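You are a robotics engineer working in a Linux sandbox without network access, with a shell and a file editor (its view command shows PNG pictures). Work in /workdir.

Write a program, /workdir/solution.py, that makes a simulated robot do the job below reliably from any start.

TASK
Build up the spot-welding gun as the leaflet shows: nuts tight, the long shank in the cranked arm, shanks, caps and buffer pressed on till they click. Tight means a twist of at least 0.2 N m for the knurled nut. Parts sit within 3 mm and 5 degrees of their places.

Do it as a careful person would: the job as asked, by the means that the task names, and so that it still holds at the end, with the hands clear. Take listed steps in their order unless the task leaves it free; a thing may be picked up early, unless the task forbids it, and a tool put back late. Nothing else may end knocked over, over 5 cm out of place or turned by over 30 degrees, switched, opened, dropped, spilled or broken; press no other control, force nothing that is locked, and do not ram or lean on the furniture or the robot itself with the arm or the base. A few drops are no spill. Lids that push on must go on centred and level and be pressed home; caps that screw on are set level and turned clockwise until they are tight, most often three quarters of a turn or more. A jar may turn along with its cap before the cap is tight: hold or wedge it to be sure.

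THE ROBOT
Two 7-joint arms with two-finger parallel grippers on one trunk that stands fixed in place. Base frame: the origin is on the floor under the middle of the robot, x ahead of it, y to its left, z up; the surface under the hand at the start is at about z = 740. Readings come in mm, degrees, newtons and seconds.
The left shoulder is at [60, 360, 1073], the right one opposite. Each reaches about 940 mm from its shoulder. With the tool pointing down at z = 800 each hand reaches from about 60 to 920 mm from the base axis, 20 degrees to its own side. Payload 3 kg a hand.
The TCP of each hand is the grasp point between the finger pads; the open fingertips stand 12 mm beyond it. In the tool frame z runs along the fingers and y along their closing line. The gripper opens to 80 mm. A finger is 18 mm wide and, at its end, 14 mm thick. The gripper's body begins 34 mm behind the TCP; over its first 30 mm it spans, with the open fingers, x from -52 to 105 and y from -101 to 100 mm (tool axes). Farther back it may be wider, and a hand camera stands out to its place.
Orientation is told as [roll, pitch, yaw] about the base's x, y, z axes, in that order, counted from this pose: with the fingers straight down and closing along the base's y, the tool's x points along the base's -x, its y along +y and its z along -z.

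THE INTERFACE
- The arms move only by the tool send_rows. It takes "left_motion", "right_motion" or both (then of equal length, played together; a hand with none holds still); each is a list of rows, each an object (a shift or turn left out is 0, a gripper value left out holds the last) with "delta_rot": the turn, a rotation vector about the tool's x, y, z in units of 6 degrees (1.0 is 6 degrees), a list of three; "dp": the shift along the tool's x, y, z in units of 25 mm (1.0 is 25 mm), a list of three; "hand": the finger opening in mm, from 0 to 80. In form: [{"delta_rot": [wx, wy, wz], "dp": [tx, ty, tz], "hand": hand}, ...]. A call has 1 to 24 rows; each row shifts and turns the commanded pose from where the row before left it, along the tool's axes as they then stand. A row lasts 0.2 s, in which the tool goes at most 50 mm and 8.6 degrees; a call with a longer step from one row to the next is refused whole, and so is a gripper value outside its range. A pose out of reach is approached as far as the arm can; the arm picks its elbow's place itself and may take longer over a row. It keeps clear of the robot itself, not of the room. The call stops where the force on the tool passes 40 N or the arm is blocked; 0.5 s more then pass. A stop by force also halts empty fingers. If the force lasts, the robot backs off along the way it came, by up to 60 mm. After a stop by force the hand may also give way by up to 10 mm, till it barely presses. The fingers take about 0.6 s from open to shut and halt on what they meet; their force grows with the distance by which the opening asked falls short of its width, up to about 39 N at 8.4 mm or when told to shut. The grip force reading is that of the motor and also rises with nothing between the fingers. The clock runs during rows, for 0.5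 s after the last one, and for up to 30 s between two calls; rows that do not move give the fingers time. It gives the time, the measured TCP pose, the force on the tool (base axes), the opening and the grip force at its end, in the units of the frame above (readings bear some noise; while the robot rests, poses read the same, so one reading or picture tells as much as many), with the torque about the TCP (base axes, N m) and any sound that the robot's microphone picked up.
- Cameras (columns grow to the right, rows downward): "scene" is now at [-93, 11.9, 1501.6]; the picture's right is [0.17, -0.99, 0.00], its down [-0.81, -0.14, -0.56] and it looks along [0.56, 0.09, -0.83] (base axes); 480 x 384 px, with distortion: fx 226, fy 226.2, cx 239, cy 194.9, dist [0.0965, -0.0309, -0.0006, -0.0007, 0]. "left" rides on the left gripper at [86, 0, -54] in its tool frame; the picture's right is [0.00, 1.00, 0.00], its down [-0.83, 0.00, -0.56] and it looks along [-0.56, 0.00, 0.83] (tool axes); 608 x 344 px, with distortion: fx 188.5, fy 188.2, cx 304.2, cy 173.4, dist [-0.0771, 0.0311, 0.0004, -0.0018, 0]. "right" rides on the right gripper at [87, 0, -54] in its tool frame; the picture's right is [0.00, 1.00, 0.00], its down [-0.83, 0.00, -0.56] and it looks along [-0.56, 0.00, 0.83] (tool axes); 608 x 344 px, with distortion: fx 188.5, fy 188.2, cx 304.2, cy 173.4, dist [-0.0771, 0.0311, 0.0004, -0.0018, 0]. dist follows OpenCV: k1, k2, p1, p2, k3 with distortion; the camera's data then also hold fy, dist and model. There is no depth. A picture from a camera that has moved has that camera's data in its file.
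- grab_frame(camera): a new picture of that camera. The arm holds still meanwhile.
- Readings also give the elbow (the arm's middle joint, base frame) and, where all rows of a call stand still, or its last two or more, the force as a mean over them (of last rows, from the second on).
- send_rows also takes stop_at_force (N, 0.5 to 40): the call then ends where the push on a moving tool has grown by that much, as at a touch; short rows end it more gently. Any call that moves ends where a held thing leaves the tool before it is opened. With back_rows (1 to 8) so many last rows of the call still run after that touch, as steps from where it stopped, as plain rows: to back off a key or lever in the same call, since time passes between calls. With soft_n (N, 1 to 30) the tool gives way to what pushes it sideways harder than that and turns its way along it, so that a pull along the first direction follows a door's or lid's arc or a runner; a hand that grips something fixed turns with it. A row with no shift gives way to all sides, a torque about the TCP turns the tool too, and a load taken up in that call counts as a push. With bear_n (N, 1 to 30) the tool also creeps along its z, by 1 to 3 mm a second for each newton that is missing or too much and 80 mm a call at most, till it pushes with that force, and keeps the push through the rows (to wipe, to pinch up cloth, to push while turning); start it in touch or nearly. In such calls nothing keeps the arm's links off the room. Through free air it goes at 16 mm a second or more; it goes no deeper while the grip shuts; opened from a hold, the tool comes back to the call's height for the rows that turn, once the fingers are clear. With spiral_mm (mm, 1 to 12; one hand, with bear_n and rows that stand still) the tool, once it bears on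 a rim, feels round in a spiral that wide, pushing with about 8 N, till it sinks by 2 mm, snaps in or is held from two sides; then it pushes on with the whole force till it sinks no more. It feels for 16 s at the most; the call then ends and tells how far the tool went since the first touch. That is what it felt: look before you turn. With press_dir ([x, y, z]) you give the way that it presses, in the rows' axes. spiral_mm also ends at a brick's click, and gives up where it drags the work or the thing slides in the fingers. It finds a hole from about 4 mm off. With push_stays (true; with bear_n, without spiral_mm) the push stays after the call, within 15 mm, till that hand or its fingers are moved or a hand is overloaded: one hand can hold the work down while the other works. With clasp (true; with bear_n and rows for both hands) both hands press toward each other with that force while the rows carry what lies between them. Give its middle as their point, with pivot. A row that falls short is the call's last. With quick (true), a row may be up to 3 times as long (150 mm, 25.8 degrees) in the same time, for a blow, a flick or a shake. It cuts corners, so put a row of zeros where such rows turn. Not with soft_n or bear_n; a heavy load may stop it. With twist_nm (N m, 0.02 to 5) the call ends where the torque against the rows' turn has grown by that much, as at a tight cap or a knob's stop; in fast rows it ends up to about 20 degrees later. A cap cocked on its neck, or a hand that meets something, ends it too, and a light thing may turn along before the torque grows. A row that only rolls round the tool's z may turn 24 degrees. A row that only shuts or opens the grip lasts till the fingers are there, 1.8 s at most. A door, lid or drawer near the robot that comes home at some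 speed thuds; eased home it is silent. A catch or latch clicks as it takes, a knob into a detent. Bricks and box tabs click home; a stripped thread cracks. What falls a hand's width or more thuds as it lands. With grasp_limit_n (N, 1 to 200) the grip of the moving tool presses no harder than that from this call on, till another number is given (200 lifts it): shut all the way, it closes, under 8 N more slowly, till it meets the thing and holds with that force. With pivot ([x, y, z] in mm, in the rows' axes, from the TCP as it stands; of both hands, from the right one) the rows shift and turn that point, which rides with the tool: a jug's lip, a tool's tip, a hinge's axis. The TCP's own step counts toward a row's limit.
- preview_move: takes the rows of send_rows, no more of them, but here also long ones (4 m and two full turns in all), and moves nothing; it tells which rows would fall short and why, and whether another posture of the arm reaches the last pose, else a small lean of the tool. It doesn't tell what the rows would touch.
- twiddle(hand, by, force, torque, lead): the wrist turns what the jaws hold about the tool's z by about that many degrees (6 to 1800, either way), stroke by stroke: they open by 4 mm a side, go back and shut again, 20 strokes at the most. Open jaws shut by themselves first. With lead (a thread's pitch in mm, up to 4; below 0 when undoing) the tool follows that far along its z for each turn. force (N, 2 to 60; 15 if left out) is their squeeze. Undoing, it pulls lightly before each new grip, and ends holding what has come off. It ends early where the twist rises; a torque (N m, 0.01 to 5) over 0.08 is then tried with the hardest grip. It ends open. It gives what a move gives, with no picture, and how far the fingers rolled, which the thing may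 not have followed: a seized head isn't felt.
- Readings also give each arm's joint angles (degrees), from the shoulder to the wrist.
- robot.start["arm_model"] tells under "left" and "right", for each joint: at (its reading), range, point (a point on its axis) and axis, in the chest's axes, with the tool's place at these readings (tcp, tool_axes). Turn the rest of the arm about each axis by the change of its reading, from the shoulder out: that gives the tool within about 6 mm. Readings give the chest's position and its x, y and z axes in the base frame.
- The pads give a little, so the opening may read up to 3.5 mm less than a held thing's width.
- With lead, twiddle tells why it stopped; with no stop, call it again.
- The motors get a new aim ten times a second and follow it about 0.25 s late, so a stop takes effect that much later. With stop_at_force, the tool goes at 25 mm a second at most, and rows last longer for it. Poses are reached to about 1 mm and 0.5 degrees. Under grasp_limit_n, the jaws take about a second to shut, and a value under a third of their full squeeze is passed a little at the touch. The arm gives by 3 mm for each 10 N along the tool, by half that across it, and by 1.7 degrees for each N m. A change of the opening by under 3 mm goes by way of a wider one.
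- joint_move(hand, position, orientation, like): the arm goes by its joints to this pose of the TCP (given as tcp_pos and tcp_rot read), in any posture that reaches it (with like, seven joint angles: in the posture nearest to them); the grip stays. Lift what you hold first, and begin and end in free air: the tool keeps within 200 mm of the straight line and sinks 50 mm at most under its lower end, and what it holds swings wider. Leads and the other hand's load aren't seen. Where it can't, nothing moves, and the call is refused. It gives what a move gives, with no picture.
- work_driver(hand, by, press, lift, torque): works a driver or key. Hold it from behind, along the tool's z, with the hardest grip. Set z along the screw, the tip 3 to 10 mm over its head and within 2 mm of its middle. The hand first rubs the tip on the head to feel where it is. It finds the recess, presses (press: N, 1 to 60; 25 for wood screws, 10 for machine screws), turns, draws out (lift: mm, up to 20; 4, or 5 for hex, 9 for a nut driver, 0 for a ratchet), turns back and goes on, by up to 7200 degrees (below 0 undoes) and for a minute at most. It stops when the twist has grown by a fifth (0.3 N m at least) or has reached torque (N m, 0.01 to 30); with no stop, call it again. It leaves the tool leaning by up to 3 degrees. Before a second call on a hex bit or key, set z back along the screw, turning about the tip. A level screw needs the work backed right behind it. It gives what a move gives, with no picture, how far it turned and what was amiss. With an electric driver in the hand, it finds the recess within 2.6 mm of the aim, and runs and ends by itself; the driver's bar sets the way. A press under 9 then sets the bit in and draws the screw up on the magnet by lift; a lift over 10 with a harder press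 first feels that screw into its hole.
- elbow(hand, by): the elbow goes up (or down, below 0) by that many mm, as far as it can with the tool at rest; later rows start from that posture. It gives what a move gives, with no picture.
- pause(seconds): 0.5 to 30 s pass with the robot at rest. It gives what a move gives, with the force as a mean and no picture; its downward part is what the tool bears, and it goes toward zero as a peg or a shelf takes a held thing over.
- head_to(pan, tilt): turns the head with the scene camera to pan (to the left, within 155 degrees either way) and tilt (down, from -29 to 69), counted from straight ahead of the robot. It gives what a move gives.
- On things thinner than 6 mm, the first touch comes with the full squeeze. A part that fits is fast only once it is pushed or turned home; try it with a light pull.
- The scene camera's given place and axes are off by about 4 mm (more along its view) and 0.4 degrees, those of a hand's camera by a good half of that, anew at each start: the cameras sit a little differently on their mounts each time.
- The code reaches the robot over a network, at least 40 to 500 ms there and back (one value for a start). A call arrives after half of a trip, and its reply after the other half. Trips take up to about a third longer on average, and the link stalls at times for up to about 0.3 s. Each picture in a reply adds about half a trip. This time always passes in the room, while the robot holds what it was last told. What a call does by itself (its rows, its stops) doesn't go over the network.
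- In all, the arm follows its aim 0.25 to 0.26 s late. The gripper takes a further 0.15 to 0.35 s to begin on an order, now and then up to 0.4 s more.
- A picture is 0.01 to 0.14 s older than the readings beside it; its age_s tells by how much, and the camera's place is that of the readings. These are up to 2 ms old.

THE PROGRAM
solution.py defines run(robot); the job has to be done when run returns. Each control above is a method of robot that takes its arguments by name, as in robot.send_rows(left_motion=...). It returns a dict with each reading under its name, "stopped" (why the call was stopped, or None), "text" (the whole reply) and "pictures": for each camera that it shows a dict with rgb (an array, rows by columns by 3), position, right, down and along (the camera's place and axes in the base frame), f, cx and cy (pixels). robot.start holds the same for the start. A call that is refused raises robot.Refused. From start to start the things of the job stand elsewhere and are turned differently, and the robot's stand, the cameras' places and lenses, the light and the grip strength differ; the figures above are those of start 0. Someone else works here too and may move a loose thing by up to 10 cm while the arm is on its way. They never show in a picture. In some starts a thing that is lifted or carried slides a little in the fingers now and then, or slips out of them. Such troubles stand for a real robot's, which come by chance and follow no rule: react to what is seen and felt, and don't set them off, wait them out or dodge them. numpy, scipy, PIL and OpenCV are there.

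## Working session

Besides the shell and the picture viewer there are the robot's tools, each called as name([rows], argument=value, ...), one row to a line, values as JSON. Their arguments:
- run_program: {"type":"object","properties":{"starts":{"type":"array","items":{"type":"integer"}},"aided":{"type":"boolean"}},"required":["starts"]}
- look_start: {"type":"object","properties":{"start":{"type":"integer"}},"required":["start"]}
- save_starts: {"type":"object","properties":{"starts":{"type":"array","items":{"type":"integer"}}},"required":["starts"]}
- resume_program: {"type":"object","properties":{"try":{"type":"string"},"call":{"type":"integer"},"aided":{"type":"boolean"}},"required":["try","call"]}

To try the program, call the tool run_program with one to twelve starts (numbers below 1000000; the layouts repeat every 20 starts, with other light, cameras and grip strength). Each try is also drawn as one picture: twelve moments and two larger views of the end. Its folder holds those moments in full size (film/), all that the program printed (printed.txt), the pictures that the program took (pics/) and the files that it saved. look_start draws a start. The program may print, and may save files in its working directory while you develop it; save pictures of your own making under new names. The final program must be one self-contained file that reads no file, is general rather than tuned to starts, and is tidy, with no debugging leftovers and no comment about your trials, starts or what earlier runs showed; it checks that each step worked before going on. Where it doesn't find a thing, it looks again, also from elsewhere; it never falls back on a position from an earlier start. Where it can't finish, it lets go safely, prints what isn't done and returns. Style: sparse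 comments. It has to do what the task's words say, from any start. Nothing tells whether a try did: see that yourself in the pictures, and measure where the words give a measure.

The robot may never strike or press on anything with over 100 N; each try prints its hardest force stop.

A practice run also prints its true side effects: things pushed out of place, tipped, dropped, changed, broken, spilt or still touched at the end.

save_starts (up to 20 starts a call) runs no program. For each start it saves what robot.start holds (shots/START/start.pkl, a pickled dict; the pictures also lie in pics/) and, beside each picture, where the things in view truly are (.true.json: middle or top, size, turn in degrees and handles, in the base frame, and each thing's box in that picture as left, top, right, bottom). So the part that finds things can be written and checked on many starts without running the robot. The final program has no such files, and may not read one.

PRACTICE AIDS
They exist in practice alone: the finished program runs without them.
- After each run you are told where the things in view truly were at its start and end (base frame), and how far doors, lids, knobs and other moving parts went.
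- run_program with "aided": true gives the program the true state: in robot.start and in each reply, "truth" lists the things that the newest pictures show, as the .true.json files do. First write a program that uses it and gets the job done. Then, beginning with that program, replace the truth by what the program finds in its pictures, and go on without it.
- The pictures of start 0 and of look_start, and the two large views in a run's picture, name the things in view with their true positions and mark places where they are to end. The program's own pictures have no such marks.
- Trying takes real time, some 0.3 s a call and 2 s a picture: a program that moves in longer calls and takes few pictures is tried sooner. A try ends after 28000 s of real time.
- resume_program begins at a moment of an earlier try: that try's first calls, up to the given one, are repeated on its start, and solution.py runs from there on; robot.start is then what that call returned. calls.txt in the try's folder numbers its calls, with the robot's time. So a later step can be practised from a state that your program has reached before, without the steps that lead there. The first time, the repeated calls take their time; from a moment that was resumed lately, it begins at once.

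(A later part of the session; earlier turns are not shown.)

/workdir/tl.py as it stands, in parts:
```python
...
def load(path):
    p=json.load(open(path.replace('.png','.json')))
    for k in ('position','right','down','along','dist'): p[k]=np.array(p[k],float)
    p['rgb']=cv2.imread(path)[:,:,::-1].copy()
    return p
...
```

```bash
cd /workdir; cat src/p_fit.py; cat hook.py; cat lg.py; cat dev.py
```

```text
# ---------------------------------------------------------------- fitting the parts

PITCH = 1.25
THREAD = 7.6
RUN_IN = 9
CLICK_FORCE = 13


def bring(station, arm, step):
    """Carries the held part to just before its seat. Gives its pose when seated and how far over that to let go."""
    grip, bench = arm.load, station.bench
    for _ in range(3):
        target = bench.seat(step)
        _, pose, drop = best_way_in(grip, grip.held, target, bench.obstacles(target[:3, 3], 330, grip.part))
        if pose is None:
            break
        spin, entry = inv(target) @ pose, shift(0, 0, step.gates[0] + RUN_IN)
        planned = pose @ entry @ inv(grip.held)
        aside = 14 * planned[:3, 0] * (1, 1, 0) * (step.fixing == 'screw')
        if not station.travel(arm, shift(aside + 15 * Z) @ planned):
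            break
        view = arm.look()
        grip.part.pose = view.tool @ grip.held
        station.register(view, step.host)
        if not check_hold(station, view, grip):
            arm.mishaps.append(pose @ inv(grip.held))
            break
        pose = bench.seat(step) @ spin
        before = pose @ entry @ inv(grip.held)
        if norm(rotvec(inv(planned) @ before)) < 4:
            arm.line(shift(aside + 12 * Z) @ before)
            if arm.feel(-12 * Z) > 2 or aside.any() and arm.feel(-aside, pace=5) > 2:
                break
            arm.settle(before, 0.7, grip.held[:3, 3], pose[:3, 2])
            return pose, drop
    return None, 0


def next_spot(centre, misses):
    """The likeliest place of a hole that was expected at the centre."""
    spots = centre + level_grid(-3.5, 3.5, -3.5, 3.5, 0, 0.5)[..., :2].reshape(-1, 2)
    odds = np.exp(-0.5 * (norm(spots - centre) / 1.6) ** 2)
    for miss in misses:
        odds *= 1 - 0.9 * np.exp(-(norm(spots - miss) / 1.1) ** 4)
    return spots[odds.argmax()]


def push_on(arm, step, pose, drop, firmness):
    """Slides the held part onto its seat in short steps. It gives way sideways, and tries other spots where it sticks."""
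    axes, held = pose[:3, :3], arm.load.held
    home = THREAD if step.fixing == 'screw' else drop
    # A long part tips in the fingers when it is forced.
    gentle = firmness * np.clip(170 / SHAPES[step.name].radius, 1.7, 5)
    gates, misses, pressed = [home, *step.gates], [], 0
    centre = spot = np.zeros(2)
    rest = arm.inch()
    for _ in range(160):
        place, force = (inv(pose) @ arm.pose @ held)[:3, 3], (arm.force - rest) @ axes
        height, push = place[2], force[2]
        ahead = min([max(height - gate - 3, 0) for gate in gates if height > gate - 3] + [6])
        pressed = pressed + push / (10 if ahead else gentle) if push > (10 if ahead else gentle) else 0
        if arm.lost_load or height < (home + 0.7 if drop else home - 6) or len(misses) > 11:
            break
        if misses and height < gates[-1] - 4:
            centre, misses = spot, []
        if height < step.gates[-1] - 3 or 'snap' in arm.sounds:
            home_soon = arm.sounds[-1:] == ['snap'] if step.fixing == 'click' else height < home + 2.5
            if push > (3.5 if home_soon else 11):
                break
        elif pressed > 2:
            misses.append(place[:2])
            gates.append(height)
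            spot = next_spot(centre, misses)
            arm.inch(axes @ (0, 0, 2.5 + push / 3.3), axes @ (*np.clip(spot - place[:2], -1.8, 1.8), 0))
            continue
        if norm(force[:2]) > 1.6:
            spot = place[:2] + 0.18 * force[:2]
        arm.inch(axes @ (*np.clip(0.55 * (spot - place[:2]), -1.5, 1.5), -(0.9 if push > gentle else max(ahead, 1.3))))
    if arm.lost_load or not home - 6 < height < home + 4.5:
        return False
    arm.ease(rest, 2 if step.fixing == 'click' else 4)
    return True


def lies_flat(station, arm, pose):
    """Looks, before a long part is let go, whether it has tipped on its way down."""
    part = arm.load.part
    if part.name not in HEAVY or not check_hold(station, arm.look(), arm.load):
        return True
    return (inv(pose) @ part.pose)[2, 3] < 4 and angle_between(part.pose[:3, 2], Z) < 5


def best_hand(station, tools, width, slack, without=None):
    """The arm, pose and opening that suit best of the given (cost, pose) pairs."""
    around = station.bench.obstacles(tools[0][1][:3, 3], 300, without)
    options = []
    for cost, tool in tools:
        room, opening = room_cost(around, BENCH_LEVEL, tool, width, slack)
        options += [(cost + room + effort(arm, tool) + arm.awkwardness(tool) + arm.parked, arm, tool, opening) for arm in station.arms]
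    return (cheapest(options) + [(np.inf, None, None, None)])[0][1:]


def press_home(station, part, step):
    """Presses a part along its axis with a shut fingertip till it has to have clicked. Gives the arm that did it."""
    seat = station.bench.seat(step)
    axis, face = seat[:3, 2], apply(seat, (0, 0, part.shape.points[:, 2].max()))
    part.pose, tools = seat @ shift(0, 0, 2), []
    for yaw, lead in itertools.product(range(0, 360, 30 if axis[2] > 0.5 else 180), (8, 6.5, 5, 4, 3.2)):
        tool = tool_pose(face + lead * axis, heading(axis) + yaw)
        flank = axis @ tool[:3, 0]
        tools.append((0, tool @ shift(9 * flank, -7, 6 * abs(flank) - 12)))
    arm, tool, _ = best_hand(station, tools, 0, (0,))
    if arm is None or not station.travel(arm, shift(0, 0, 30) @ tool, 0):
        return None
    push = 0
    if come_down(arm, tool):
        rest = arm.inch()
        for _ in range(30):
            push = (arm.inch(-(0.8 if push > 1.5 else 1.4) * axis) - rest) @ axis
            if push > CLICK_FORCE or (tool - arm.pose)[:3, 3] @ axis > 15:
                break
        arm.ease(rest)
        arm.inch(1.5 * axis)
    arm.nudge(30 * Z)
    return arm if push > CLICK_FORCE else None


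def click_home(station, arm, part, step):
    """A cap may seem to click when its shank does, so it is always pressed."""
    for _ in range(3):
        if arm and step.name != 'cap' and station.sounds[-1:] == ['snap']:
            break
        arm = press_home(station, part, step)
        if station.sounds[-1:] != ['pop']:
            break
    return arm


def swing_crank(station):
    """Brings the link hole over the cylinder's eye, by shutting the fingers on the arm's end where that belongs."""
    bench = station.bench
    crank, eye = bench.fitted('cranked arm'), apply(bench.gun, (*LINK, 0))
    for attempt in range(4):
        for view in station.look_round(apply(crank.pose, (-70, 35, 20)), 170, (40 * attempt,)):
            station.register(view, crank.name)
        pivot = crank.pose[:3, 3]
        angle = wrap(heading(eye - pivot) - heading(apply(crank.pose, (*LINK, 0)) - pivot))
        if abs(angle) < 0.9:
            return
        goal = turned_about(crank.pose, pivot, Z, np.clip(angle, -6, 6))
        tools = [(0, tool_pose(apply(goal, (-174.2, 36, 18)), heading(goal[:3, 0]) + yaw)) for yaw in (0, 180)]
        arm, tool, opening = best_hand(station, tools, 24, (12 + 6.2 * min(abs(angle), 6),))
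        if arm and station.travel(arm, shift(0, 0, 30) @ tool, opening):
            if come_down(arm, tool):
                arm.send([arm.aim] * 4, 21)
                arm.grip(34)
                bench.move_host(crank, goal)
            arm.nudge(30 * Z)


def inspect(station, views, part, step, seat):
    """Checks that the part is on its seat; if not, it counts as loose again."""
    quality, pose = height_seen(views, part.shape, seat, step.gates[0])
    if gone_by(part, pose) > 2.5 or quality < 0.35:
        more = station.look_round(apply(seat, part.shape.centre), 130, (60, -60))
        views += [view.expect(station.bench.things(part)) for view in more]
        quality, pose = height_seen(views, part.shape, seat, step.gates[0])
    if quality < 0.25:
        station.find_again(part)
    elif gone_by(part, pose) < 2.8:
        return True
    part.pose = pose
    return False


def widest_sweep(arm, around, top):
    """The tool's place for turning a nut with this top, and the yaws between which the open fingers have room."""
    yaws = arm.polar(shift(top))[1] - 45 * arm.side + np.arange(-140, 141, 5)
    best = None, [0]
    for bite in (9, 6.5, 4.5, 3.5):
        place = top + (12 - bite) * Z
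        free = [around.clearance(hand_bulk(34), tool_pose(place, yaw)) > 1.3 and arm.strain(tool_pose(place, yaw)) < 1 for yaw in yaws]
        sweep = max(([yaws[i] for i in group] for ok, group in itertools.groupby(range(len(yaws)), free.__getitem__) if ok),
                    key=len, default=[])
        if len(sweep) > 1.5 * len(best[1]):
            best = place, sweep
    return best[0], best[1][-1], best[1][0]


def roll_to(arm, yaw, pace=23, **options):
    start, angle = arm.aim, arm.polar(arm.aim)[2] - yaw
    count = int(abs(angle) / pace) + 1
    return arm.send([start @ turn(Z, angle * (i + 1) / count) for i in range(count)], **options)


def tighten(station, nut, step):
    """Runs the nut down its stud stroke by stroke, and pulls it up with the full grip. Gives the arm that did it."""
    bench = station.bench

    def top(turned):
        return apply(bench.seat(step), (0, 0, 14.6 + max(THREAD - turned / 360 * PITCH, 0)))

    around = bench.obstacles(top(0), 300, nut)
    arm = min(station.arms, key=lambda a: effort(a, tool_pose(top(2000), a.polar(shift(top(0)))[1])) + a.parked / 2)
    turned, twist_wanted = 360 / PITCH * np.clip(THREAD - (nut.pose - bench.seat(step))[2, 3], 0, THREAD), 0.28
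    there = stiff = tight = False
    for _ in range(40):
        place, start, end = widest_sweep(arm, around, top(turned + 280))
        if place is None:
            break
        if not there or not end - 3 < arm.polar(arm.aim)[2] < start + 3:
            if not station.travel(arm, tool_pose(place + 22 * Z, start), 34):
                break
            if step.host != 'gun':
                station.register(arm.look(), step.host)
            place[:2], there = top(0)[:2], True
            arm.feel(place + Z - arm.aim[:3, 3])
            arm.settle(tool_pose(place + Z, start), 0.6)
        else:
            roll_to(arm, start)
            arm.line(tool_pose(place + Z, start))
        arm.send([arm.aim, shift(-Z) @ arm.aim], 0 if stiff else 19)
        if abs(arm.gap - 24.3) > 2.7:
            break
        if stiff:
            tight, stiff = not roll_to(arm, max(end, start - 46), 2, twist_nm=twist_wanted), False
            twist_wanted = max(twist_wanted - 0.035, 0.21)
        else:
            stiff = not roll_to(arm, end, twist_nm=0.15)
            twist_wanted = twist_wanted if stiff else 0.28
        turned += start - arm.polar(arm.pose)[2]
        arm.send([arm.aim], 34)
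        if tight:
            break
    arm.grip(34)
    arm.nudge(35 * Z)
    return arm if tight else None


def make_fast(station, arm, part, step):
    """Tightens or presses a part that is on its seat, and checks it."""
    seat = station.bench.seat(step)
    if step.fixing:
        arm = tighten(station, part, step) if step.fixing == 'screw' else click_home(station, arm, part, step)
        if arm is None:
            station.find_again(part)
            return False
    part.pose = seat
    if not inspect(station, [station.glance(arm, part)] if arm else [], part, step, seat):
        return False
    part.step = step
    return True


def fit_part(station, arm, step):
    grip = arm.load
    for firmness in (1, 2):
        pose, drop = bring(station, arm, step)
        if pose is None:
            break
        station.sounds.clear()
        if not push_on(arm, step, pose, drop, firmness) or not lies_flat(station, arm, pose):
            arm.mishaps.append(pose @ inv(grip.held))
            if arm.lost_load:
                break
            way_out = max(step.gates[0] + RUN_IN - (inv(pose) @ arm.pose @ grip.held)[2, 3], 1)
            if arm.feel(way_out * pose[:3, 2], 14) < RUN_IN:
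                continue
        let_go(arm)
        return make_fast(station, arm, grip.part, step)
    if still_held(station, arm):
        set_down(station, arm, station.bench.seat(step))
    return False


def on_seat(part, step, seat):
    """Whether a loose part has come to lie on its seat, or so near that it only has to be made fast."""
    *aside, height = apply(inv(seat), part.centre) - part.shape.centre
    slack = {None: 2.8, 'screw': THREAD + 3, 'click': step.gates[0] - 2}[step.fixing]
    facing = (inv(seat) @ part.pose).diagonal()
    return np.hypot(*aside) < 3 and -3 < height < slack and facing[2] > 0.99 and (part.name in ROUND or abs(facing[0]) > 0.997)


def clear_ground(station, step):
    """Moves away the loose parts that would come to lie under the part of this step."""
    bench = station.bench
    coming, target = [(SHAPES[step.name], bench.seat(step))], bench.gun @ shift(0, 0, 100)
    for _ in range(5):
        under = [part for part in bench.loose() if part.name != step.name and bench.headroom(part, coming) < 4]
        _, grip = least((np.inf, None), *(plan_relay(bench, station.arms, p, grips(bench, station.arms, p), target) for p in under))
        if grip is None:
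            break
        if take(station, grip):
            set_down(station, grip.arm, target)


def build(station, step):
    bench = station.bench
    bench.step = step
    if step.name in HEAVY:
        clear_ground(station, step)
    for attempt in range(12):
        if step.name in ('small bush', 'pin'):
            swing_crank(station)
        if not bench.loose(step.name):
            station.search(step.name, bench.tray[:3, 3])
        target, parts = bench.seat(step), bench.loose(step.name)
        if not parts:
            raise Unfinished(f'the {step.name} is nowhere to be seen')
        there = [part for part in parts if on_seat(part, step, target)]
        if there and attempt % 4 < 3:
            if make_fast(station, None, there[0], step):
                return
            continue
        cost, action = choose(bench, station.arms, [part for part in parts if part.strayed], target)
        if cost == np.inf:
            cost, action = choose(bench, station.arms, [part for part in parts if not part.strayed], target)
        if cost == np.inf:
            raise Unfinished(f'the hands cannot get at the {step.name}')
        if action[0] == 'drag':
            drag(station, *action[1:])
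        elif take(station, action[1]):
            if action[0] == 'relay':
                set_down(station, action[1].arm, target)
            elif fit_part(station, action[1].arm, step):
                return
    raise Unfinished(f'the {step.name} would not go on')


def run(robot):
    station, to_do = Station(robot), list(STEPS)
    try:
        station.survey()
        while to_do:
            build(station, to_do[0])
            to_do.pop(0)
    except (Unfinished, robot.Refused) as trouble:
        print(f'Stopped: {trouble}. Not fitted: {", ".join(step.name for step in to_do)}.')
    for arm in station.arms:
        if arm.load:
            arm.feel((BENCH_LEVEL - arm.pose[2, 3]) * Z, 3)
            let_go(arm)
        station.park(arm)

import pickle,time,traceback,sys
np.set_printoptions(precision=1,suppress=True,linewidth=170)
LOG=open('log.txt','w'); T0=time.time(); SP=[None]; ITEMS={}; QUIET=[0]
def log(*a): print(*a,file=LOG,flush=True)
def r1(v): return str(np.round(np.asarray(v,float),1).tolist()).replace(', ',' ')
class Spy:
    def __init__(s,r): s.r=r; s.start=r.start; s.Refused=r.Refused; s.n=0; s.pics=0; s.clock=0; SP[0]=s
    def __getattr__(s,name):
        def f(**k):
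            o=getattr(s.r,name)(**k); s.n+=1
            if name!='grab_frame':
                h=k.get('hand') or ('left' if 'left_motion' in k else 'right'); s.clock=o['clock']
                extra={a:str(b)[:200] for a,b in o.items() if not a.startswith(('left','right','chest','head','text','pictures','clock','stops so','truth','stopped in','arm_model')) and b}
                extra.update({a:str(b)[:200] for a,b in o.items() if a.startswith(('the left','the right')) and b})
                log(f"    [{s.n}] {h[0]} {name if name!='send_rows' else len(k[h+'_motion'])} {({a:b for a,b in k.items() if 'motion' not in a and a not in('hand','press_dir')}) or ''} t{o['clock']} {o[h+'_tcp_pos']} r{o[h+'_tcp_rot']} F{o[h+'_force']} M{o[h+'_moment']} gap {o[h+'_finger_gap']} gf {o[h+'_gripper_force']} q{[round(q) for q in o[h+'_joint angles']]} {extra or ''}".replace(', ',' '))
            else: s.last=o['pictures'][k['camera']]; s.truth=o.get('truth') or []; s.truth=s.truth.get('things',[]) if isinstance(s.truth,dict) else s.truth
            if name=='grab_frame' and k['camera']=='scene': pickle.dump(s.last,open(f'scene{s.n}.pkl','wb'))
            return o
        return f
_look=Arm.look
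def look(self):
    v=_look(self); r=self.robot; r.pics+=1; v.number=r.pics; log(f'    [{r.n}] pic {r.pics} {self.name}')
    pic=dict(r.last); pic['rgb']=cv2.imencode('.jpg',np.asarray(pic['rgb'],np.uint8),[1,97,cv2.IMWRITE_JPEG_SAMPLING_FACTOR,cv2.IMWRITE_JPEG_SAMPLING_FACTOR_444])[1]
    b=ST[0].bench
    pickle.dump(dict(truth=r.truth,pic=pic,arm=self.name,tool=v.tool,gap=self.gap,mount=self.mount,bias=self.bias.copy(),balance=self.balance,bench=state(ST[0]) if b.outline else None),open(f'p{r.pics:03d}.pkl','wb'))
    return v
Arm.look=look
ST=[None]
def state(st): return dict(gun=st.bench.gun,tray=st.bench.tray,leaflet=st.bench.leaflet,outline=st.bench.outline.points,parts=[(p.name,p.pose,0,p.step is not None) for p in st.bench.parts],arms={a.name:(a.mount,a.bias,a.balance) for a in st.arms},load={a.name:(a.load.part.name,a.load.held) for a in st.arms if a.load})
def wrap_(owner,name,before=None,after=None,quiet=False):
    f=getattr(owner,name) if owner else globals()[name]
    def g(*a,**k):
        c=before(*a,**k) if before else None
        QUIET[0]+=quiet
        try: o=f(*a,**k)
        finally: QUIET[0]-=quiet
        if after: after(o,c,*a,**k)
        return o
    if owner: setattr(owner,name,g)
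    else: globals()[name]=g
def desc(g): return '%s%d/%d y%d'%(g.arm.name[0].upper(),np.degrees(np.arcsin(g.tool[2,0])),np.degrees(np.arcsin(g.tool[2,1])),heading(g.tool[:3,1])-90)
def tru(name,T):
    c=apply(T,SHAPES[name].centre); w=name.split()
    ts=[t for t in getattr(SP[0],'truth',[]) if 'centre' in t and all(x in t['name'].split() for x in w)]
    if not ts: return ''
    t=min(ts,key=lambda t:norm(t['centre']-c)); return ' <T%s t%d%s>'%(r1(t['centre']-c),t.get('tilt',0),'' if name in ROUND else ' y%.0f'%wrap(t['yaw']-heading(T[:3,0]),180))
def pd(p): return '%s %s t%d'%(p.name,r1(p.centre),angle_between(p.pose[:3,2],Z))+tru(p.name,p.pose)
def keep(views,name,T):
    for v in views: ITEMS.setdefault(v.number,[]).append((name,T,v.T))
    pickle.dump(ITEMS,open('items.pkl','wb'))
def _sv(o,c,st): pickle.dump(state(st),open('survey.pkl','wb')); log('SURVEY gun',r1(st.bench.gun[:3,3]),'missing',st.missing(),'cpu',round(time.process_time()))
wrap_(Station,'survey',lambda st:ST.__setitem__(0,st),_sv,True)
wrap_(None,'build',lambda st,s:log(f'STEP {[x is s for x in STEPS].index(True)} {s.name} t{SP[0].clock} pic{SP[0].pics}'))
wrap_(None,'choose',lambda *a:time.process_time(),lambda o,c,*a:a[2] and log(' choose %.1f'%o[0],o[1] and o[1][0],o[1] and (desc(o[1][1])+' '+pd(o[1][1].part) if o[1][0]!='drag' else r1(o[1][4][:2,3])),'%.0fs'%(time.process_time()-c)))
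def _rf(o,c,views,name,T,doubt):
    if not QUIET[0]: keep(views,name,o[0]); log('  %s p%d q%.2f off'%(sys._getframe(2).f_code.co_name,views[0].number,o[1]),r1(apply(o[0],SHAPES[name].centre)-apply(T,SHAPES[name].centre)),'%.1f'%rotvec(o[0]@inv(T))[2],tru(name,o[0]))
wrap_(None,'refined',None,_rf)
wrap_(Station,'review',lambda st,*a:list(st.bench.parts),lambda o,c,st,views,*a:log(' !review',len(views),'last p%d'%(views[-1].number if views else 0),'forgot',[pd(p) for p in c if p not in st.bench.parts],'found',[pd(p) for p in st.bench.parts if p not in c],'missing',st.missing()),True)
wrap_(Station,'search',lambda st,n,p:log(' !search',n,r1(p)))
wrap_(Station,'travel',None,lambda o,c,st,a,g,*x:o or log(' !travel failed',a.name,r1(g[:3,3]),r1(a.pose[:3,3]),a.reply['stopped']))
def _rg(o,c,st,v,name):
    if name!='gun':
        hp=st.bench.fitted(name).pose; h=inv(st.bench.gun)@hp; keep([v],name,hp)
        log('  register p%d'%v.number,'host %s %.1f'%(r1(h[:3,3]),heading(h[:3,0])),tru(name,hp))
wrap_(Station,'register',None,_rg)
wrap_(Station,'unwind',lambda st,a:log(' !unwind',a.name,r1(a.joints)))
def _ch(o,c,st,v,g):
    d=inv(c)@g.held; keep([v],g.part.name,v.tool@g.held); m=norm(apply(g.held,g.part.shape.centre)-apply(c,g.part.shape.centre))
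    log(' !hold' if not o or m>1.5 else '  hold','p%d'%v.number,o,r1(apply(g.held,g.part.shape.centre)-apply(c,g.part.shape.centre)),r1(rotvec(g.held@inv(c))),tru(g.part.name,v.tool@g.held))
wrap_(None,'check_hold',lambda st,v,g:g.held,_ch)
wrap_(None,'take',None,lambda o,c,st,g:log('  take gap %.1f/%.1f q%.2f'%(g.arm.gap,g.width,g.quality),tru(g.part.name,g.part.pose)) if o else log(' !take failed'))
wrap_(None,'bring',None,lambda o,c,st,a,s:o[0] is None and log(' !bring failed gap',a.gap))
def _po(o,c,a,s,pose,drop,firm):
    e=(inv(pose)@a.pose@a.load.held)[:3,3]
    log('  push' if o and not PECK else ' !push' if o else ' !push failed','calls',SP[0].n-c,'at',r1(e),'drop',drop,'misses',' '.join(PECK),a.sounds,'pitch %.0f'%angle_between(a.pose[:3,2],-Z)); PECK.clear(); POSE[0]=None
PECK=[]; POSE=[None]
def _pb(a,s,pose,*x): POSE[0]=pose; return SP[0].n
wrap_(None,'push_on',_pb,_po)
wrap_(None,'next_spot',None,lambda o,c,centre,m:PECK.append(r1(m[-1])))
def _in(o,c,a,*offs):
    if not offs: REST[0]=o
    if POSE[0] is not None and a.load: log('    . at',r1((inv(POSE[0])@a.pose@a.load.held)[:3,3]),'F',r1((o-REST[0])@POSE[0][:3,:3]),a.sounds or '')
REST=[0]
wrap_(Arm,'inch',None,_in)
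def _hs(o,c,views,shape,seat,top):
    name=next(n for n in SHAPES if SHAPES[n] is shape)
    if not QUIET[0]: keep(views,name,o[1]); log('  seen' if len(views)==1 else ' !seen',[v.number for v in views],'h%.1f q%.2f'%((inv(seat)@o[1])[2,3],o[0]),tru(name,seat))
wrap_(None,'height_seen',None,_hs)
wrap_(None,'lies_flat',None,lambda o,c,*a:o or log(' !not flat'))
wrap_(None,'press_home',None,lambda o,c,st,p,s:log('  press' if o else ' !press failed',o and o.name,st.sounds))
wrap_(None,'swing_crank',lambda st:SP[0].n,lambda o,c,st:log('  swing calls',SP[0].n-c))
wrap_(None,'make_fast',None,lambda o,c,st,a,p,s:log('  fast' if o else ' !not fast',st.sounds))
TURN=[]
def _rt(o,c,a,yaw,pace=23,**k):
    if k: TURN.append('%d%s'%(c-a.polar(a.pose)[2],('' if o else '*')+('' if pace>3 else '#%.2f'%a.reply[a.name+'_moment'][2])))
wrap_(None,'roll_to',lambda a,*x,**k:a.polar(a.aim)[2],_rt)
wrap_(None,'tighten',lambda *a:TURN.clear(),lambda o,c,*a:log('  tighten' if o else ' !tighten failed',o and o.name,sum(int(t.split('*')[0].split('#')[0]) for t in TURN),' '.join(TURN[-4:]),len(TURN)))
wrap_(None,'set_down',lambda *a:log(' !set_down'))
_run=run
def run(robot):
    r=Spy(robot)
    try: _run(r)
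    except Exception: log(traceback.format_exc()); print(traceback.format_exc()[-600:])
    log(*s)
"python lg.py RUNPREFIX [a] : trouble lines only;  python lg.py RUN STEP [v] : one step in full"
import sys,glob,re
fs=sorted(glob.glob(f'/workdir/runs/{sys.argv[1]}*/log.txt'))
for f in fs:
    L=open(f).read().split('\n'); step=None; shown=None; a=sys.argv[2:]
    if a and a[0][0].isdigit():
        ks=[int(x) for x in a[0].split(',')]
        for l in L:
            if l.startswith('STEP'): step=int(l.split()[1])
            if step in ks and (not l.startswith('    ') or a[1:]==['v'] and l[4]=='[' or a[1:]==['i'] and l[4]=='.'):
                l=re.sub(r"the force on the tool changed by as much as was asked[^\"]*","touch",l).replace("; the commanded pose is now the measured one","")
                print(re.sub(r"'stopped': .stopped in ","",l)[:330])
        continue
    print('==',f.split('/')[-2])
    tb=False
    for l in L:
        if l.startswith('STEP'): step=l
        tb=(tb or l.startswith('Traceback')) and not l.startswith('END')
        if tb: continue
        if l.startswith((' !','SURVEY','END')) or (l.startswith(' choose') and ' fit ' not in l) or (a and not l.startswith(('    ','STEP'))):
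            if step!=shown and not l.startswith('END'): print(step); shown=step
            print(l[:230])
    if any(l.startswith('Traceback') for l in L): print('\n'.join([l for l in L if l.strip()][-8:-1]))
    if not any(l.startswith('END') for l in L): print('... at',step)
import glob as _g,pickle,json,sys,time
for _f in sorted(_g.glob('/workdir/src/[a-y]_*.py')): exec(compile(open(_f).read(),_f,'exec'))
from tl import load,save,sheet,zoom,gam,pk,grid
np.set_printoptions(precision=2,suppress=True,linewidth=170)
def overlay(view,items,s=4,box=None,others=(),g=0.7,pad=14):
    pts=[]
    for shape,T in items:
        idx=seen_edges(view,shape,T,others,5000); pts.append(view.project(apply(T,shape.P[idx])))
    allp=np.vstack(pts)
    if box is None:
        if not len(allp): return np.zeros((10,10,3),np.uint8)
        box=np.r_[np.maximum(allp.min(0)-pad,0),np.minimum(allp.max(0)+pad,view.size)].astype(int)
    im=gam(zoom(np.clip(view.img,0,255).astype(np.uint8),s,list(box)),g)
    for k,uv in enumerate(pts):
        for p in (uv-box[:2]+.5)*s-.5: cv2.circle(im,(int(p[0]*8),int(p[1]*8)),8,[(0,255,0),(0,255,255),(255,0,255),(255,255,0)][k%4],-1,cv2.LINE_AA,3)
    return im
def lastrun(): return sorted(_g.glob('/workdir/runs/0*'))[-1].split('/')[-1]
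def kept(run,i):
    tag,d,gap,items=pk(run,i); v=View.__new__(View); v.__dict__.update(d); v.img=v.img.astype(np.float32)
    v.masks=[(hand_shape(round(gap)+1),v.tool)]; return tag,v,items
def show(run,ids=None,cols=4,s=3,box=(224,130,384,290),name='v/a.png'):
    ids=ids or range(1,1+len(_g.glob(f'/workdir/runs/{run}/p[0-9]*.pkl'))); ims=[];lab=[]
    for i in ids:
        tag,v,items=kept(run,i); ims.append(overlay(v,[(SHAPES[n],T) for n,T in items],s,np.array(box))); lab.append(f'{i} {tag}')
    sheet(ims,cols,name,lab)
class FakeArm:
    def __init__(s,n): s.name=n; s.mount=np.eye(4); s.bias=np.zeros(3); s.balance=None
def rec(run,i,raw=False):
    d=pickle.load(open(f'/workdir/runs/{run}/p{i:03d}.pkl','rb')); pic=dict(d['pic']); pic['rgb']=cv2.imdecode(pic['rgb'],1)
    pic['position']=np.array(pic['position'])+d['bias']
    v=View(pic,d['mount']); v.tool=d['tool']; v.gap=d['gap']; v.masks=[(hand_shape(round(d['gap'])+1),v.tool)]; v.hand=d['arm']; v.balance=d['balance']; v.number=i
    return v
def npics(run): return len(_g.glob(f'/workdir/runs/{run}/p[0-9]*.pkl'))
def restore(run,i):
    "the bench as the program knew it at picture i (0: after the survey)"
    d=pickle.load(open(f'/workdir/runs/{run}/survey.pkl','rb')) if not i else pickle.load(open(f'/workdir/runs/{run}/p{i:03d}.pkl','rb'))['bench']
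    b=Bench(d['gun'],d['tray'],d['leaflet']); b.outline=Solid(d['outline'],edges=False); b.parts=[]; b.load=d.get('load')
    for n,T,_,f in d['parts']:
        p=Part(n,T); b.parts.append(p)
        if f: p.step=min((s for s in STEPS if s.name==n),key=lambda s:norm((b.gun@({'gun':np.eye(4),'straight arm':STEPS[0].seat,'cranked arm':STEPS[6].seat}[s.host])@s.seat-T)[:3,3]))
    return b
def shots(run,ids,s=3,cols=4,box=None,name='v/a.png',g=0.7,size=(160,140),plain=False):
    "crops with the poses that the program fitted"
    I=pickle.load(open(f'/workdir/runs/{run}/items.pkl','rb')); ims=[]
    for i in ids:
        v=rec(run,i); it=I.get(i,[])[-2:]
        if it: v.T=it[-1][2]
        c=v.project(apply(it[-1][1],SHAPES[it[-1][0]].centre)) if it else v.size/2
        lo=np.clip(c-np.array(size)/2,0,v.size-size).astype(int); bx=np.array(box) if box else np.r_[lo,lo+size]
        ims.append(overlay(v,[(SHAPES[n],T) for n,T,_ in it],s,bx,g=g) if it and not plain else gam(zoom(np.clip(v.img,0,255).astype(np.uint8),s,list(bx)),g))
    sheet(ims,cols,name,[str(i) for i in ids])
```

```bash
cd /workdir; ls runs | tail -15; ls runs/015*24* | head -20; df -h . | tail -1; free -m
```

```text
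015_start21
015_start22
015_start23
015_start24
015_start25
015_start27
015_start29
015_start30
015_start33
015_start38
015_start39
f0
f10
f13
f2
calls.txt
film
film.png
items.pkl
log.txt
p001.pkl
p002.pkl
p003.pkl
p004.pkl
p005.pkl
p006.pkl
p007.pkl
p008.pkl
p009.pkl
p010.pkl
p011.pkl
p012.pkl
p013.pkl
p014.pkl
p015.pkl
/dev/vda        252G  3.1G   79G   4% /
               total        used        free      shared  buff/cache   available
Mem:            3987         366        3613          13         242        3621
Swap:              0           0           0
```

```bash
cd /workdir; for s in 24 33 39; do d=$(ls -d runs/015*$s* | head -1); echo $d; python lg.py $(basename $d) | cut -c1-200; done
```

```text
runs/015_start24
== 015_start24
SURVEY gun [497.0 89.7 739.6] missing [] cpu 46
STEP 0 straight arm t90.4 pic20
 !set_down
 !search clamp plate [700.8 574.6 745.1]
 !review 3 last p25 forgot [] found ['clamp plate [700.6 575.7 745.4] t0 <T[-1.6 0.3 -0.4] t0 y-0>'] missing []
 !push failed calls 20 at [1.2 -0.7 24.3] drop 0 misses  [] pitch 1
 !hold p29 True [-0.6 0.1 1.8] [0.2 3.9 -0.2]  <T[-0.1 1.5 -0.3] t4 y1>
STEP 1 clamp plate t261.1 pic31
 !push calls 28 at [2.3 0.4 0.5] drop 0 misses [-0.2 0.0] [] pitch 0
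STEP 9 pin t885.5 pic65
 !push calls 26 at [-0.5 -0.2 2.3] drop 0 misses [0.8 -0.2] [] pitch 7
STEP 10 side plate t976.8 pic71
 !unwind right [136.1 19.4 -73.8 145.7 35.1 33.5 24.2]
STEP 12 nut t1195.7 pic79
 !unwind right [97.1 59.2 -136.5 159.6 37.8 74.6 -78.7]
 !unwind right [128.2 -33.9 -100.8 153.3 -63.1 38.2 67.4]
 !unwind right [158.3 -51.5 -111.0 115.8 -58.8 58.4 32.8]
STEP 13 shunt t1458.8 pic83
 !unwind right [153.3 -69.6 -101.0 114.7 -75.3 71.9 -142.0]
 !hold p86 True [1.8 -0.2 -1.0] [-0.2 0.1 -1.8]  <T[-1.1 0.1 -1.5] t0 y0>
STEP 19 cap t2157.9 pic110
 !push failed calls 15 at [-0.3 -0.8 -7.6] drop 0 misses  ['snap', 'pop'] pitch 0
 !seen [115, 116, 117] h-0.4 q0.51 
END calls 1251 pics 117 sim 2308.5 real 3717 cpu 128 MB 265
runs/015_start33
== 015_start33
SURVEY gun [645.7 90.0 739.8] missing [] cpu 47
STEP 0 straight arm t90.3 pic20
 !set_down
 !search clamp plate [450.7 -300.0 745.5]
 !review 3 last p25 forgot [] found ['clamp plate [449.4 -300.1 745.4] t0 <T[0.6 0.1 -0.4] t0 y0>'] missing []
STEP 3 buffer t454.2 pic38
 !search buffer [774.4 -105.8 749.9]
 !review 3 last p42 forgot [] found ['buffer [764.6 -174.2 749.5] t0 <T[1.4 0.2 -0.5] t0>'] missing []
 !take failed
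STEP 10 side plate t921.2 pic74
 choose 7.5 drag [-60.0 0.0] 11s
 !search side plate [420.4 78.8 745.4]
 !review 3 last p78 forgot [] found ['side plate [421.7 79.2 745.2] t0 <T[0.3 -0.2 -0.2] t0 y-0>'] missing []
STEP 13 shunt t1333.9 pic90
 !push calls 24 at [1.4 0.9 3.6] drop 0 misses [-0.1 -0.2] [] pitch 1
 !hold p94 True [-0.1 -0.5 5.7] [-1.1 21.2 0.9]  <T[0.7 3.8 14.7] t15 y1>
 !not flat
 !bring failed gap 16.0
 !set_down
 !search shunt [449.7 -50.9 745.8]
 !review 3 last p97 forgot [] found ['shunt [448.9 -50.1 747.8] t0 <T[1.1 0.1 -0.8] t0 y-0>'] missing []
 !hold p100 True [-0.9 1.0 -1.2] [2.6 -0.9 -1.2]  <T[0.8 -0.0 -1.7] t0 y0>
 !hold p101 True [-0.1 0.4 -1.9] [2.3 -0.6 -0.1]  <T[1.1 -0.4 -2.4] t0 y1>
STEP 19 cap t2135.9 pic124
 !push failed calls 19 at [0.4 -0.3 -7.4] drop 0 misses  ['snap', 'pop'] pitch 9
END calls 1269 pics 129 sim 2279.6 real 3699 cpu 150 MB 266
runs/015_start39
== 015_start39
SURVEY gun [645.6 89.9 740.2] missing [] cpu 50
STEP 0 straight arm t100.8 pic20
 !set_down
 !search clamp plate [449.6 -175.1 745.7]
 !review 3 last p25 forgot [] found ['clamp plate [449.7 -174.0 745.1] t0 <T[0.3 0.0 -0.1] t0 y0>'] missing []
STEP 8 small bush t846.9 pic59
 !bring failed gap 18.6
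 !set_down
 !search small bush [449.4 225.1 747.2]
 !review 3 last p65 forgot [] found ['small bush [449.1 225.2 747.0] t0 <T[-0.1 -0.2 0.0] t0>'] missing []
STEP 10 side plate t1047.2 pic75
 choose 7.3 drag [-52.0 30.0] 11s
 !search side plate [421.7 132.1 745.9]
 !review 3 last p79 forgot [] found ['side plate [424.6 131.0 745.1] t0 <T[0.4 -0.0 -0.1] t0 y0>'] missing []
STEP 11 nut t1167.1 pic83
 !search nut [469.7 -48.7 747.6]
 !review 3 last p87 forgot [] found ['nut [428.8 25.6 747.2] t0 <T[0.2 -0.6 -0.2] t0>'] missing []
 !take failed
STEP 13 shunt t1540.2 pic95
 !hold p98 True [1.9 -0.1 -0.9] [-0.3 0.1 -1.7]  <T[0.0 -0.6 -1.4] t0 y-0>
STEP 15 nut t1805.6 pic104
 !push calls 16 at [-0.3 -0.3 9.5] drop 0 misses [0.7 0.1] [] pitch 10
STEP 16 short shank t2020.6 pic110
 choose 12.1 relay R0/0 y82 short shank [550.3 -131.0 756.4] t89 12s
 !set_down
 !search short shank [449.7 124.6 748.4]
 !review 3 last p115 forgot [] found ['short shank [449.7 125.7 748.1] t89'] missing []
STEP 18 cap t2203.4 pic123
 !seen [127, 128, 129] h-2.4 q0.59 
STEP 19 cap t2412.5 pic129
 !push failed calls 21 at [-0.1 0.4 -6.4] drop 0 misses  ['snap', 'pop'] pitch 10
 !seen [134, 135, 136] h-0.5 q0.44 
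END calls 1278 pics 136 sim 2585.3 real 3968 cpu 174 MB 266
```

```bash
cd /workdir; ls runs/015_start24 | grep -v '^p[0-9]'; ls runs/015_start24/film; cat runs/015_start24/printed.txt | tail -20; ls start0 start0/pics; python lg.py 015_start24 8,9 | cut -c1-200
```

```text
calls.txt
film
film.png
items.pkl
log.txt
pics
printed.txt
scene3.pkl
solution.py
survey.pkl
00_0s.png
01_56s.png
02_139s.png
03_224s.png
04_349s.png
05_537s.png
06_822s.png
07_1017s.png
08_1255s.png
09_1545s.png
10_1905s.png
11_2309s.png
start0:
pics

start0/pics:
000_left.json
000_left.png
000_right.json
000_right.png
000_scene.json
000_scene.png
STEP 8 small bush t829.3 pic60
  register p61 host [-0.5 0.3 35.0] -0.0  <T[-1.2 -0.1 0.4] t1 y0>
  swing calls 4
 choose 1.5 fit L0/0 y-75 small bush [299.6 -293.7 746.9] t0 1s
  approach p62 q0.82 off [0.2 -0.3 -0.0] 0.0  <T[-0.7 1.0 0.1] t0>
  take gap 18.4/20.0 q0.66  <T[-0.4 0.9 -0.5] t0>
  register p64 host [-0.8 0.2 35.0] -0.0  <T[-1.2 -0.4 0.4] t1 y0>
  hold p64 True [0.0 0.0 0.0] [0.0 0.0 0.0]  <T[-0.6 0.1 -0.2] t0>
  push calls 11 at [-0.3 -1.2 2.2] drop 3 misses  [] pitch 0
  seen [65] h0.4 q0.78  <T[-2.2 0.5 0.4] t1>
  fast []
STEP 9 pin t885.5 pic65
  register p66 host [-1.0 -0.1 35.0] 0.5  <T[-1.1 0.2 0.4] t1 y-0>
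  register p67 host [-1.1 0.2 35.0] -0.9  <T[-1.4 -0.3 0.4] t1 y-0>
  swing calls 10
 choose 1.8 fit R9/0 y-180 pin [360.4 100.9 759.1] t0 <T[-1.4 0.1 -0.1] t0> 1s
  approach p68 q0.48 off [0.5 0.3 -0.0] 0.0  <T[-1.8 -0.2 -0.1] t0>
  take gap 16.7/18.0 q0.00 
  register p70 host [-1.4 -0.4 35.0] -1.0  <T[-0.9 -0.5 0.4] t1 y0>
  hold p70 True [0.8 -0.4 0.1] [-0.0 3.0 0.0]  <T[0.7 1.4 -0.8] t0>
 !push calls 26 at [-0.5 -0.2 2.3] drop 0 misses [0.8 -0.2] [] pitch 7
  seen [71] h1.8 q0.89  <T[-0.4 -0.0 2.4] t0>
  fast []
```

```bash
cd /workdir; python - <<'E'
import pickle,glob,numpy as np
np.set_printoptions(precision=1,suppress=True)
for r in ('24','33','39'):
    print('==',r)
    last={}
    for f in sorted(glob.glob(f'runs/015_start{r}/p[0-9]*.pkl')):
        d=pickle.load(open(f,'rb'))
        for t in d['truth']:
            if 'centre' in t and any(w in t['name'] for w in ('pin','bush','crank')):
                k=t['name']; v=(tuple(np.round(t['centre'],0)),round(t.get('yaw',0)) if 'crank' in k else 0,round(t.get('tilt',0)))
                if last.get(k)!=v and int(f[-7:-4])>45: print(f[-8:-4],k,np.array(t['centre']),v[1:])
                last[k]=v
E
```

```text
== 24
p053 cranked moving arm [312. 497. 760.] (-97, 0)
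p054 cranked moving arm [526. 175. 868.] (-90, 1)
p055 cranked moving arm [524. 173. 795.] (-90, 0)
p056 cranked moving arm [524. 173. 795.] (-90, 1)
p059 large pivot bush [496.  90. 861.] (0, 0)
p060 large pivot bush [496.  90. 788.] (0, 1)
p064 small link bush [559.  82. 826.] (0, 0)
p065 cranked moving arm [523. 174. 795.] (-90, 1)
p065 large pivot bush [496.  90. 788.] (0, 0)
p065 small link bush [557.  83. 792.] (0, 1)
p067 cranked moving arm [525. 173. 795.] (-91, 1)
p067 small link bush [557.  82. 792.] (0, 1)
p070 link pin [560.  82. 841.] (0, 0)
p071 cranked moving arm [525. 174. 795.] (-90, 1)
p071 large pivot bush [496.  90. 788.] (0, 1)
p071 small link bush [558.  82. 792.] (0, 0)
p071 link pin [558.  82. 792.] (0, 0)
p075 cranked moving arm [525. 174. 795.] (-90, 0)
p075 large pivot bush [496.  90. 788.] (0, 0)
p087 cranked moving arm [524. 174. 795.] (-90, 0)
p087 small link bush [558.  83. 792.] (0, 0)
p092 small link bush [558.  83. 793.] (0, 0)
p092 link pin [558.  82. 793.] (0, 0)
p096 large pivot bush [496.  91. 788.] (0, 0)
p096 link pin [558.  83. 793.] (0, 0)
p097 large pivot bush [496.  90. 788.] (0, 0)
p097 small link bush [558.  83. 792.] (0, 0)
p097 link pin [558.  82. 792.] (0, 0)
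p098 cranked moving arm [523. 174. 795.] (-90, 0)
p098 small link bush [558.  83. 793.] (0, 0)
p098 link pin [558.  83. 793.] (0, 0)
p106 cranked moving arm [524. 173. 795.] (-90, 0)
p106 small link bush [558.  82. 793.] (0, 0)
p106 link pin [558.  82. 793.] (0, 0)
p114 cranked moving arm [527. 172. 795.] (-92, 0)
p114 small link bush [558.  80. 794.] (0, 5)
p114 link pin [558.  80. 794.] (0, 10)
p115 cranked moving arm [529. 172. 795.] (-94, 0)
p115 large pivot bush [496.  91. 788.] (0, 0)
p115 small link bush [557.  78. 796.] (0, 15)
p115 link pin [557.  78. 796.] (0, 17)
== 33
p057 cranked moving arm [674. 173. 869.] (-90, 0)
p058 cranked moving arm [674. 173. 795.] (-90, 0)
p059 cranked moving arm [674. 173. 795.] (-90, 1)
p061 large pivot bush [ 758. -301.  752.] (0, 0)
p062 large pivot bush [647.  90. 862.] (0, 0)
p063 cranked moving arm [675. 173. 795.] (-90, 1)
p063 large pivot bush [646.  90. 788.] (0, 1)
p067 small link bush [709.  82. 825.] (0, 0)
p068 cranked moving arm [674. 173. 795.] (-90, 1)
p068 large pivot bush [646.  90. 788.] (0, 0)
p068 small link bush [709.  82. 792.] (0, 1)
p070 cranked moving arm [676. 173. 795.] (-91, 0)
p070 large pivot bush [646.  91. 788.] (0, 0)
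p070 small link bush [709.  81. 792.] (0, 0)
p072 link pin [ 724. -386.  759.] (0, 1)
p073 link pin [710.  82. 844.] (0, 1)
p074 cranked moving arm [676. 173. 795.] (-91, 1)
p074 large pivot bush [646.  91. 788.] (0, 1)
p074 small link bush [708.  82. 792.] (0, 1)
p074 link pin [708.  82. 792.] (0, 1)
p082 cranked moving arm [676. 173. 795.] (-91, 0)
p082 large pivot bush [646.  91. 788.] (0, 0)
p082 small link bush [708.  82. 792.] (0, 0)
p082 link pin [708.  82. 792.] (0, 0)
p094 cranked moving arm [675. 173. 795.] (-91, 0)
p094 small link bush [708.  82. 793.] (0, 0)
p094 link pin [708.  82. 793.] (0, 0)
p095 small link bush [708.  82. 792.] (0, 0)
p095 link pin [708.  83. 792.] (0, 0)
p101 cranked moving arm [673. 174. 795.] (-90, 0)
p101 large pivot bush [646.  90. 788.] (0, 0)
p101 small link bush [708.  83. 793.] (0, 0)
p101 link pin [708.  83. 793.] (0, 0)
p102 cranked moving arm [673. 173. 795.] (-90, 0)
p102 small link bush [708.  83. 792.] (0, 0)
p102 link pin [708.  83. 792.] (0, 0)
p106 small link bush [708.  83. 793.] (0, 0)
p106 link pin [708.  83. 793.] (0, 0)
p110 link pin [708.  82. 793.] (0, 0)
p111 cranked moving arm [672. 173. 795.] (-89, 0)
p111 link pin [708.  83. 793.] (0, 0)
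p112 cranked moving arm [674. 173. 795.] (-90, 0)
p112 small link bush [707.  82. 793.] (0, 0)
p112 link pin [708.  82. 793.] (0, 0)
p120 small link bush [708.  82. 793.] (0, 0)
p128 cranked moving arm [677. 171. 795.] (-92, 0)
p128 small link bush [707.  79. 795.] (0, 11)
p128 link pin [707.  79. 795.] (0, 14)
p129 cranked moving arm [678. 172. 795.] (-93, 0)
p129 large pivot bush [646.  91. 788.] (0, 0)
p129 small link bush [706.  78. 796.] (0, 15)
p129 link pin [706.  78. 797.] (0, 18)
== 39
p053 cranked moving arm [674. 173. 870.] (-90, 0)
p054 cranked moving arm [675. 173. 795.] (-90, 1)
p057 large pivot bush [ 420. -340.  752.] (0, 0)
p058 large pivot bush [646.  91. 863.] (0, 1)
p059 large pivot bush [646.  90. 788.] (0, 1)
p062 small link bush [ 617. -292.  756.] (0, 0)
p063 small link bush [449. 225. 747.] (0, 0)
p068 small link bush [450. 225. 747.] (0, 0)
p069 small link bush [709.  83. 824.] (0, 0)
p070 small link bush [708.  82. 792.] (0, 1)
p073 link pin [ 543. -374.  759.] (0, 1)
p074 link pin [707.  83. 841.] (0, 1)
p075 cranked moving arm [674. 174. 795.] (-90, 1)
p075 small link bush [708.  83. 792.] (0, 1)
p075 link pin [708.  83. 792.] (0, 0)
p083 cranked moving arm [674. 174. 795.] (-90, 0)
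p083 large pivot bush [646.  90. 788.] (0, 0)
p083 small link bush [708.  83. 792.] (0, 0)
p083 link pin [708.  82. 792.] (0, 0)
p099 small link bush [708.  83. 793.] (0, 0)
p099 link pin [708.  83. 793.] (0, 0)
p100 small link bush [708.  83. 792.] (0, 0)
p100 link pin [708.  82. 792.] (0, 0)
p104 small link bush [708.  83. 793.] (0, 0)
p104 link pin [708.  83. 793.] (0, 0)
p108 cranked moving arm [675. 173. 795.] (-90, 0)
p108 small link bush [708.  82. 792.] (0, 0)
p108 link pin [708.  82. 792.] (0, 0)
p109 cranked moving arm [676. 173. 795.] (-91, 0)
p110 cranked moving arm [675. 173. 795.] (-91, 0)
p110 small link bush [708.  82. 793.] (0, 0)
p110 link pin [708.  82. 793.] (0, 0)
p123 cranked moving arm [676. 172. 795.] (-91, 0)
p123 small link bush [708.  80. 794.] (0, 5)
p123 link pin [708.  81. 794.] (0, 7)
p133 cranked moving arm [678. 172. 795.] (-93, 0)
p133 small link bush [707.  78. 795.] (0, 14)
p133 link pin [707.  79. 796.] (0, 16)
p134 cranked moving arm [679. 172. 795.] (-94, 0)
p134 large pivot bush [646.  91. 788.] (0, 0)
p134 small link bush [707.  78. 796.] (0, 15)
p134 link pin [707.  78. 797.] (0, 18)
```

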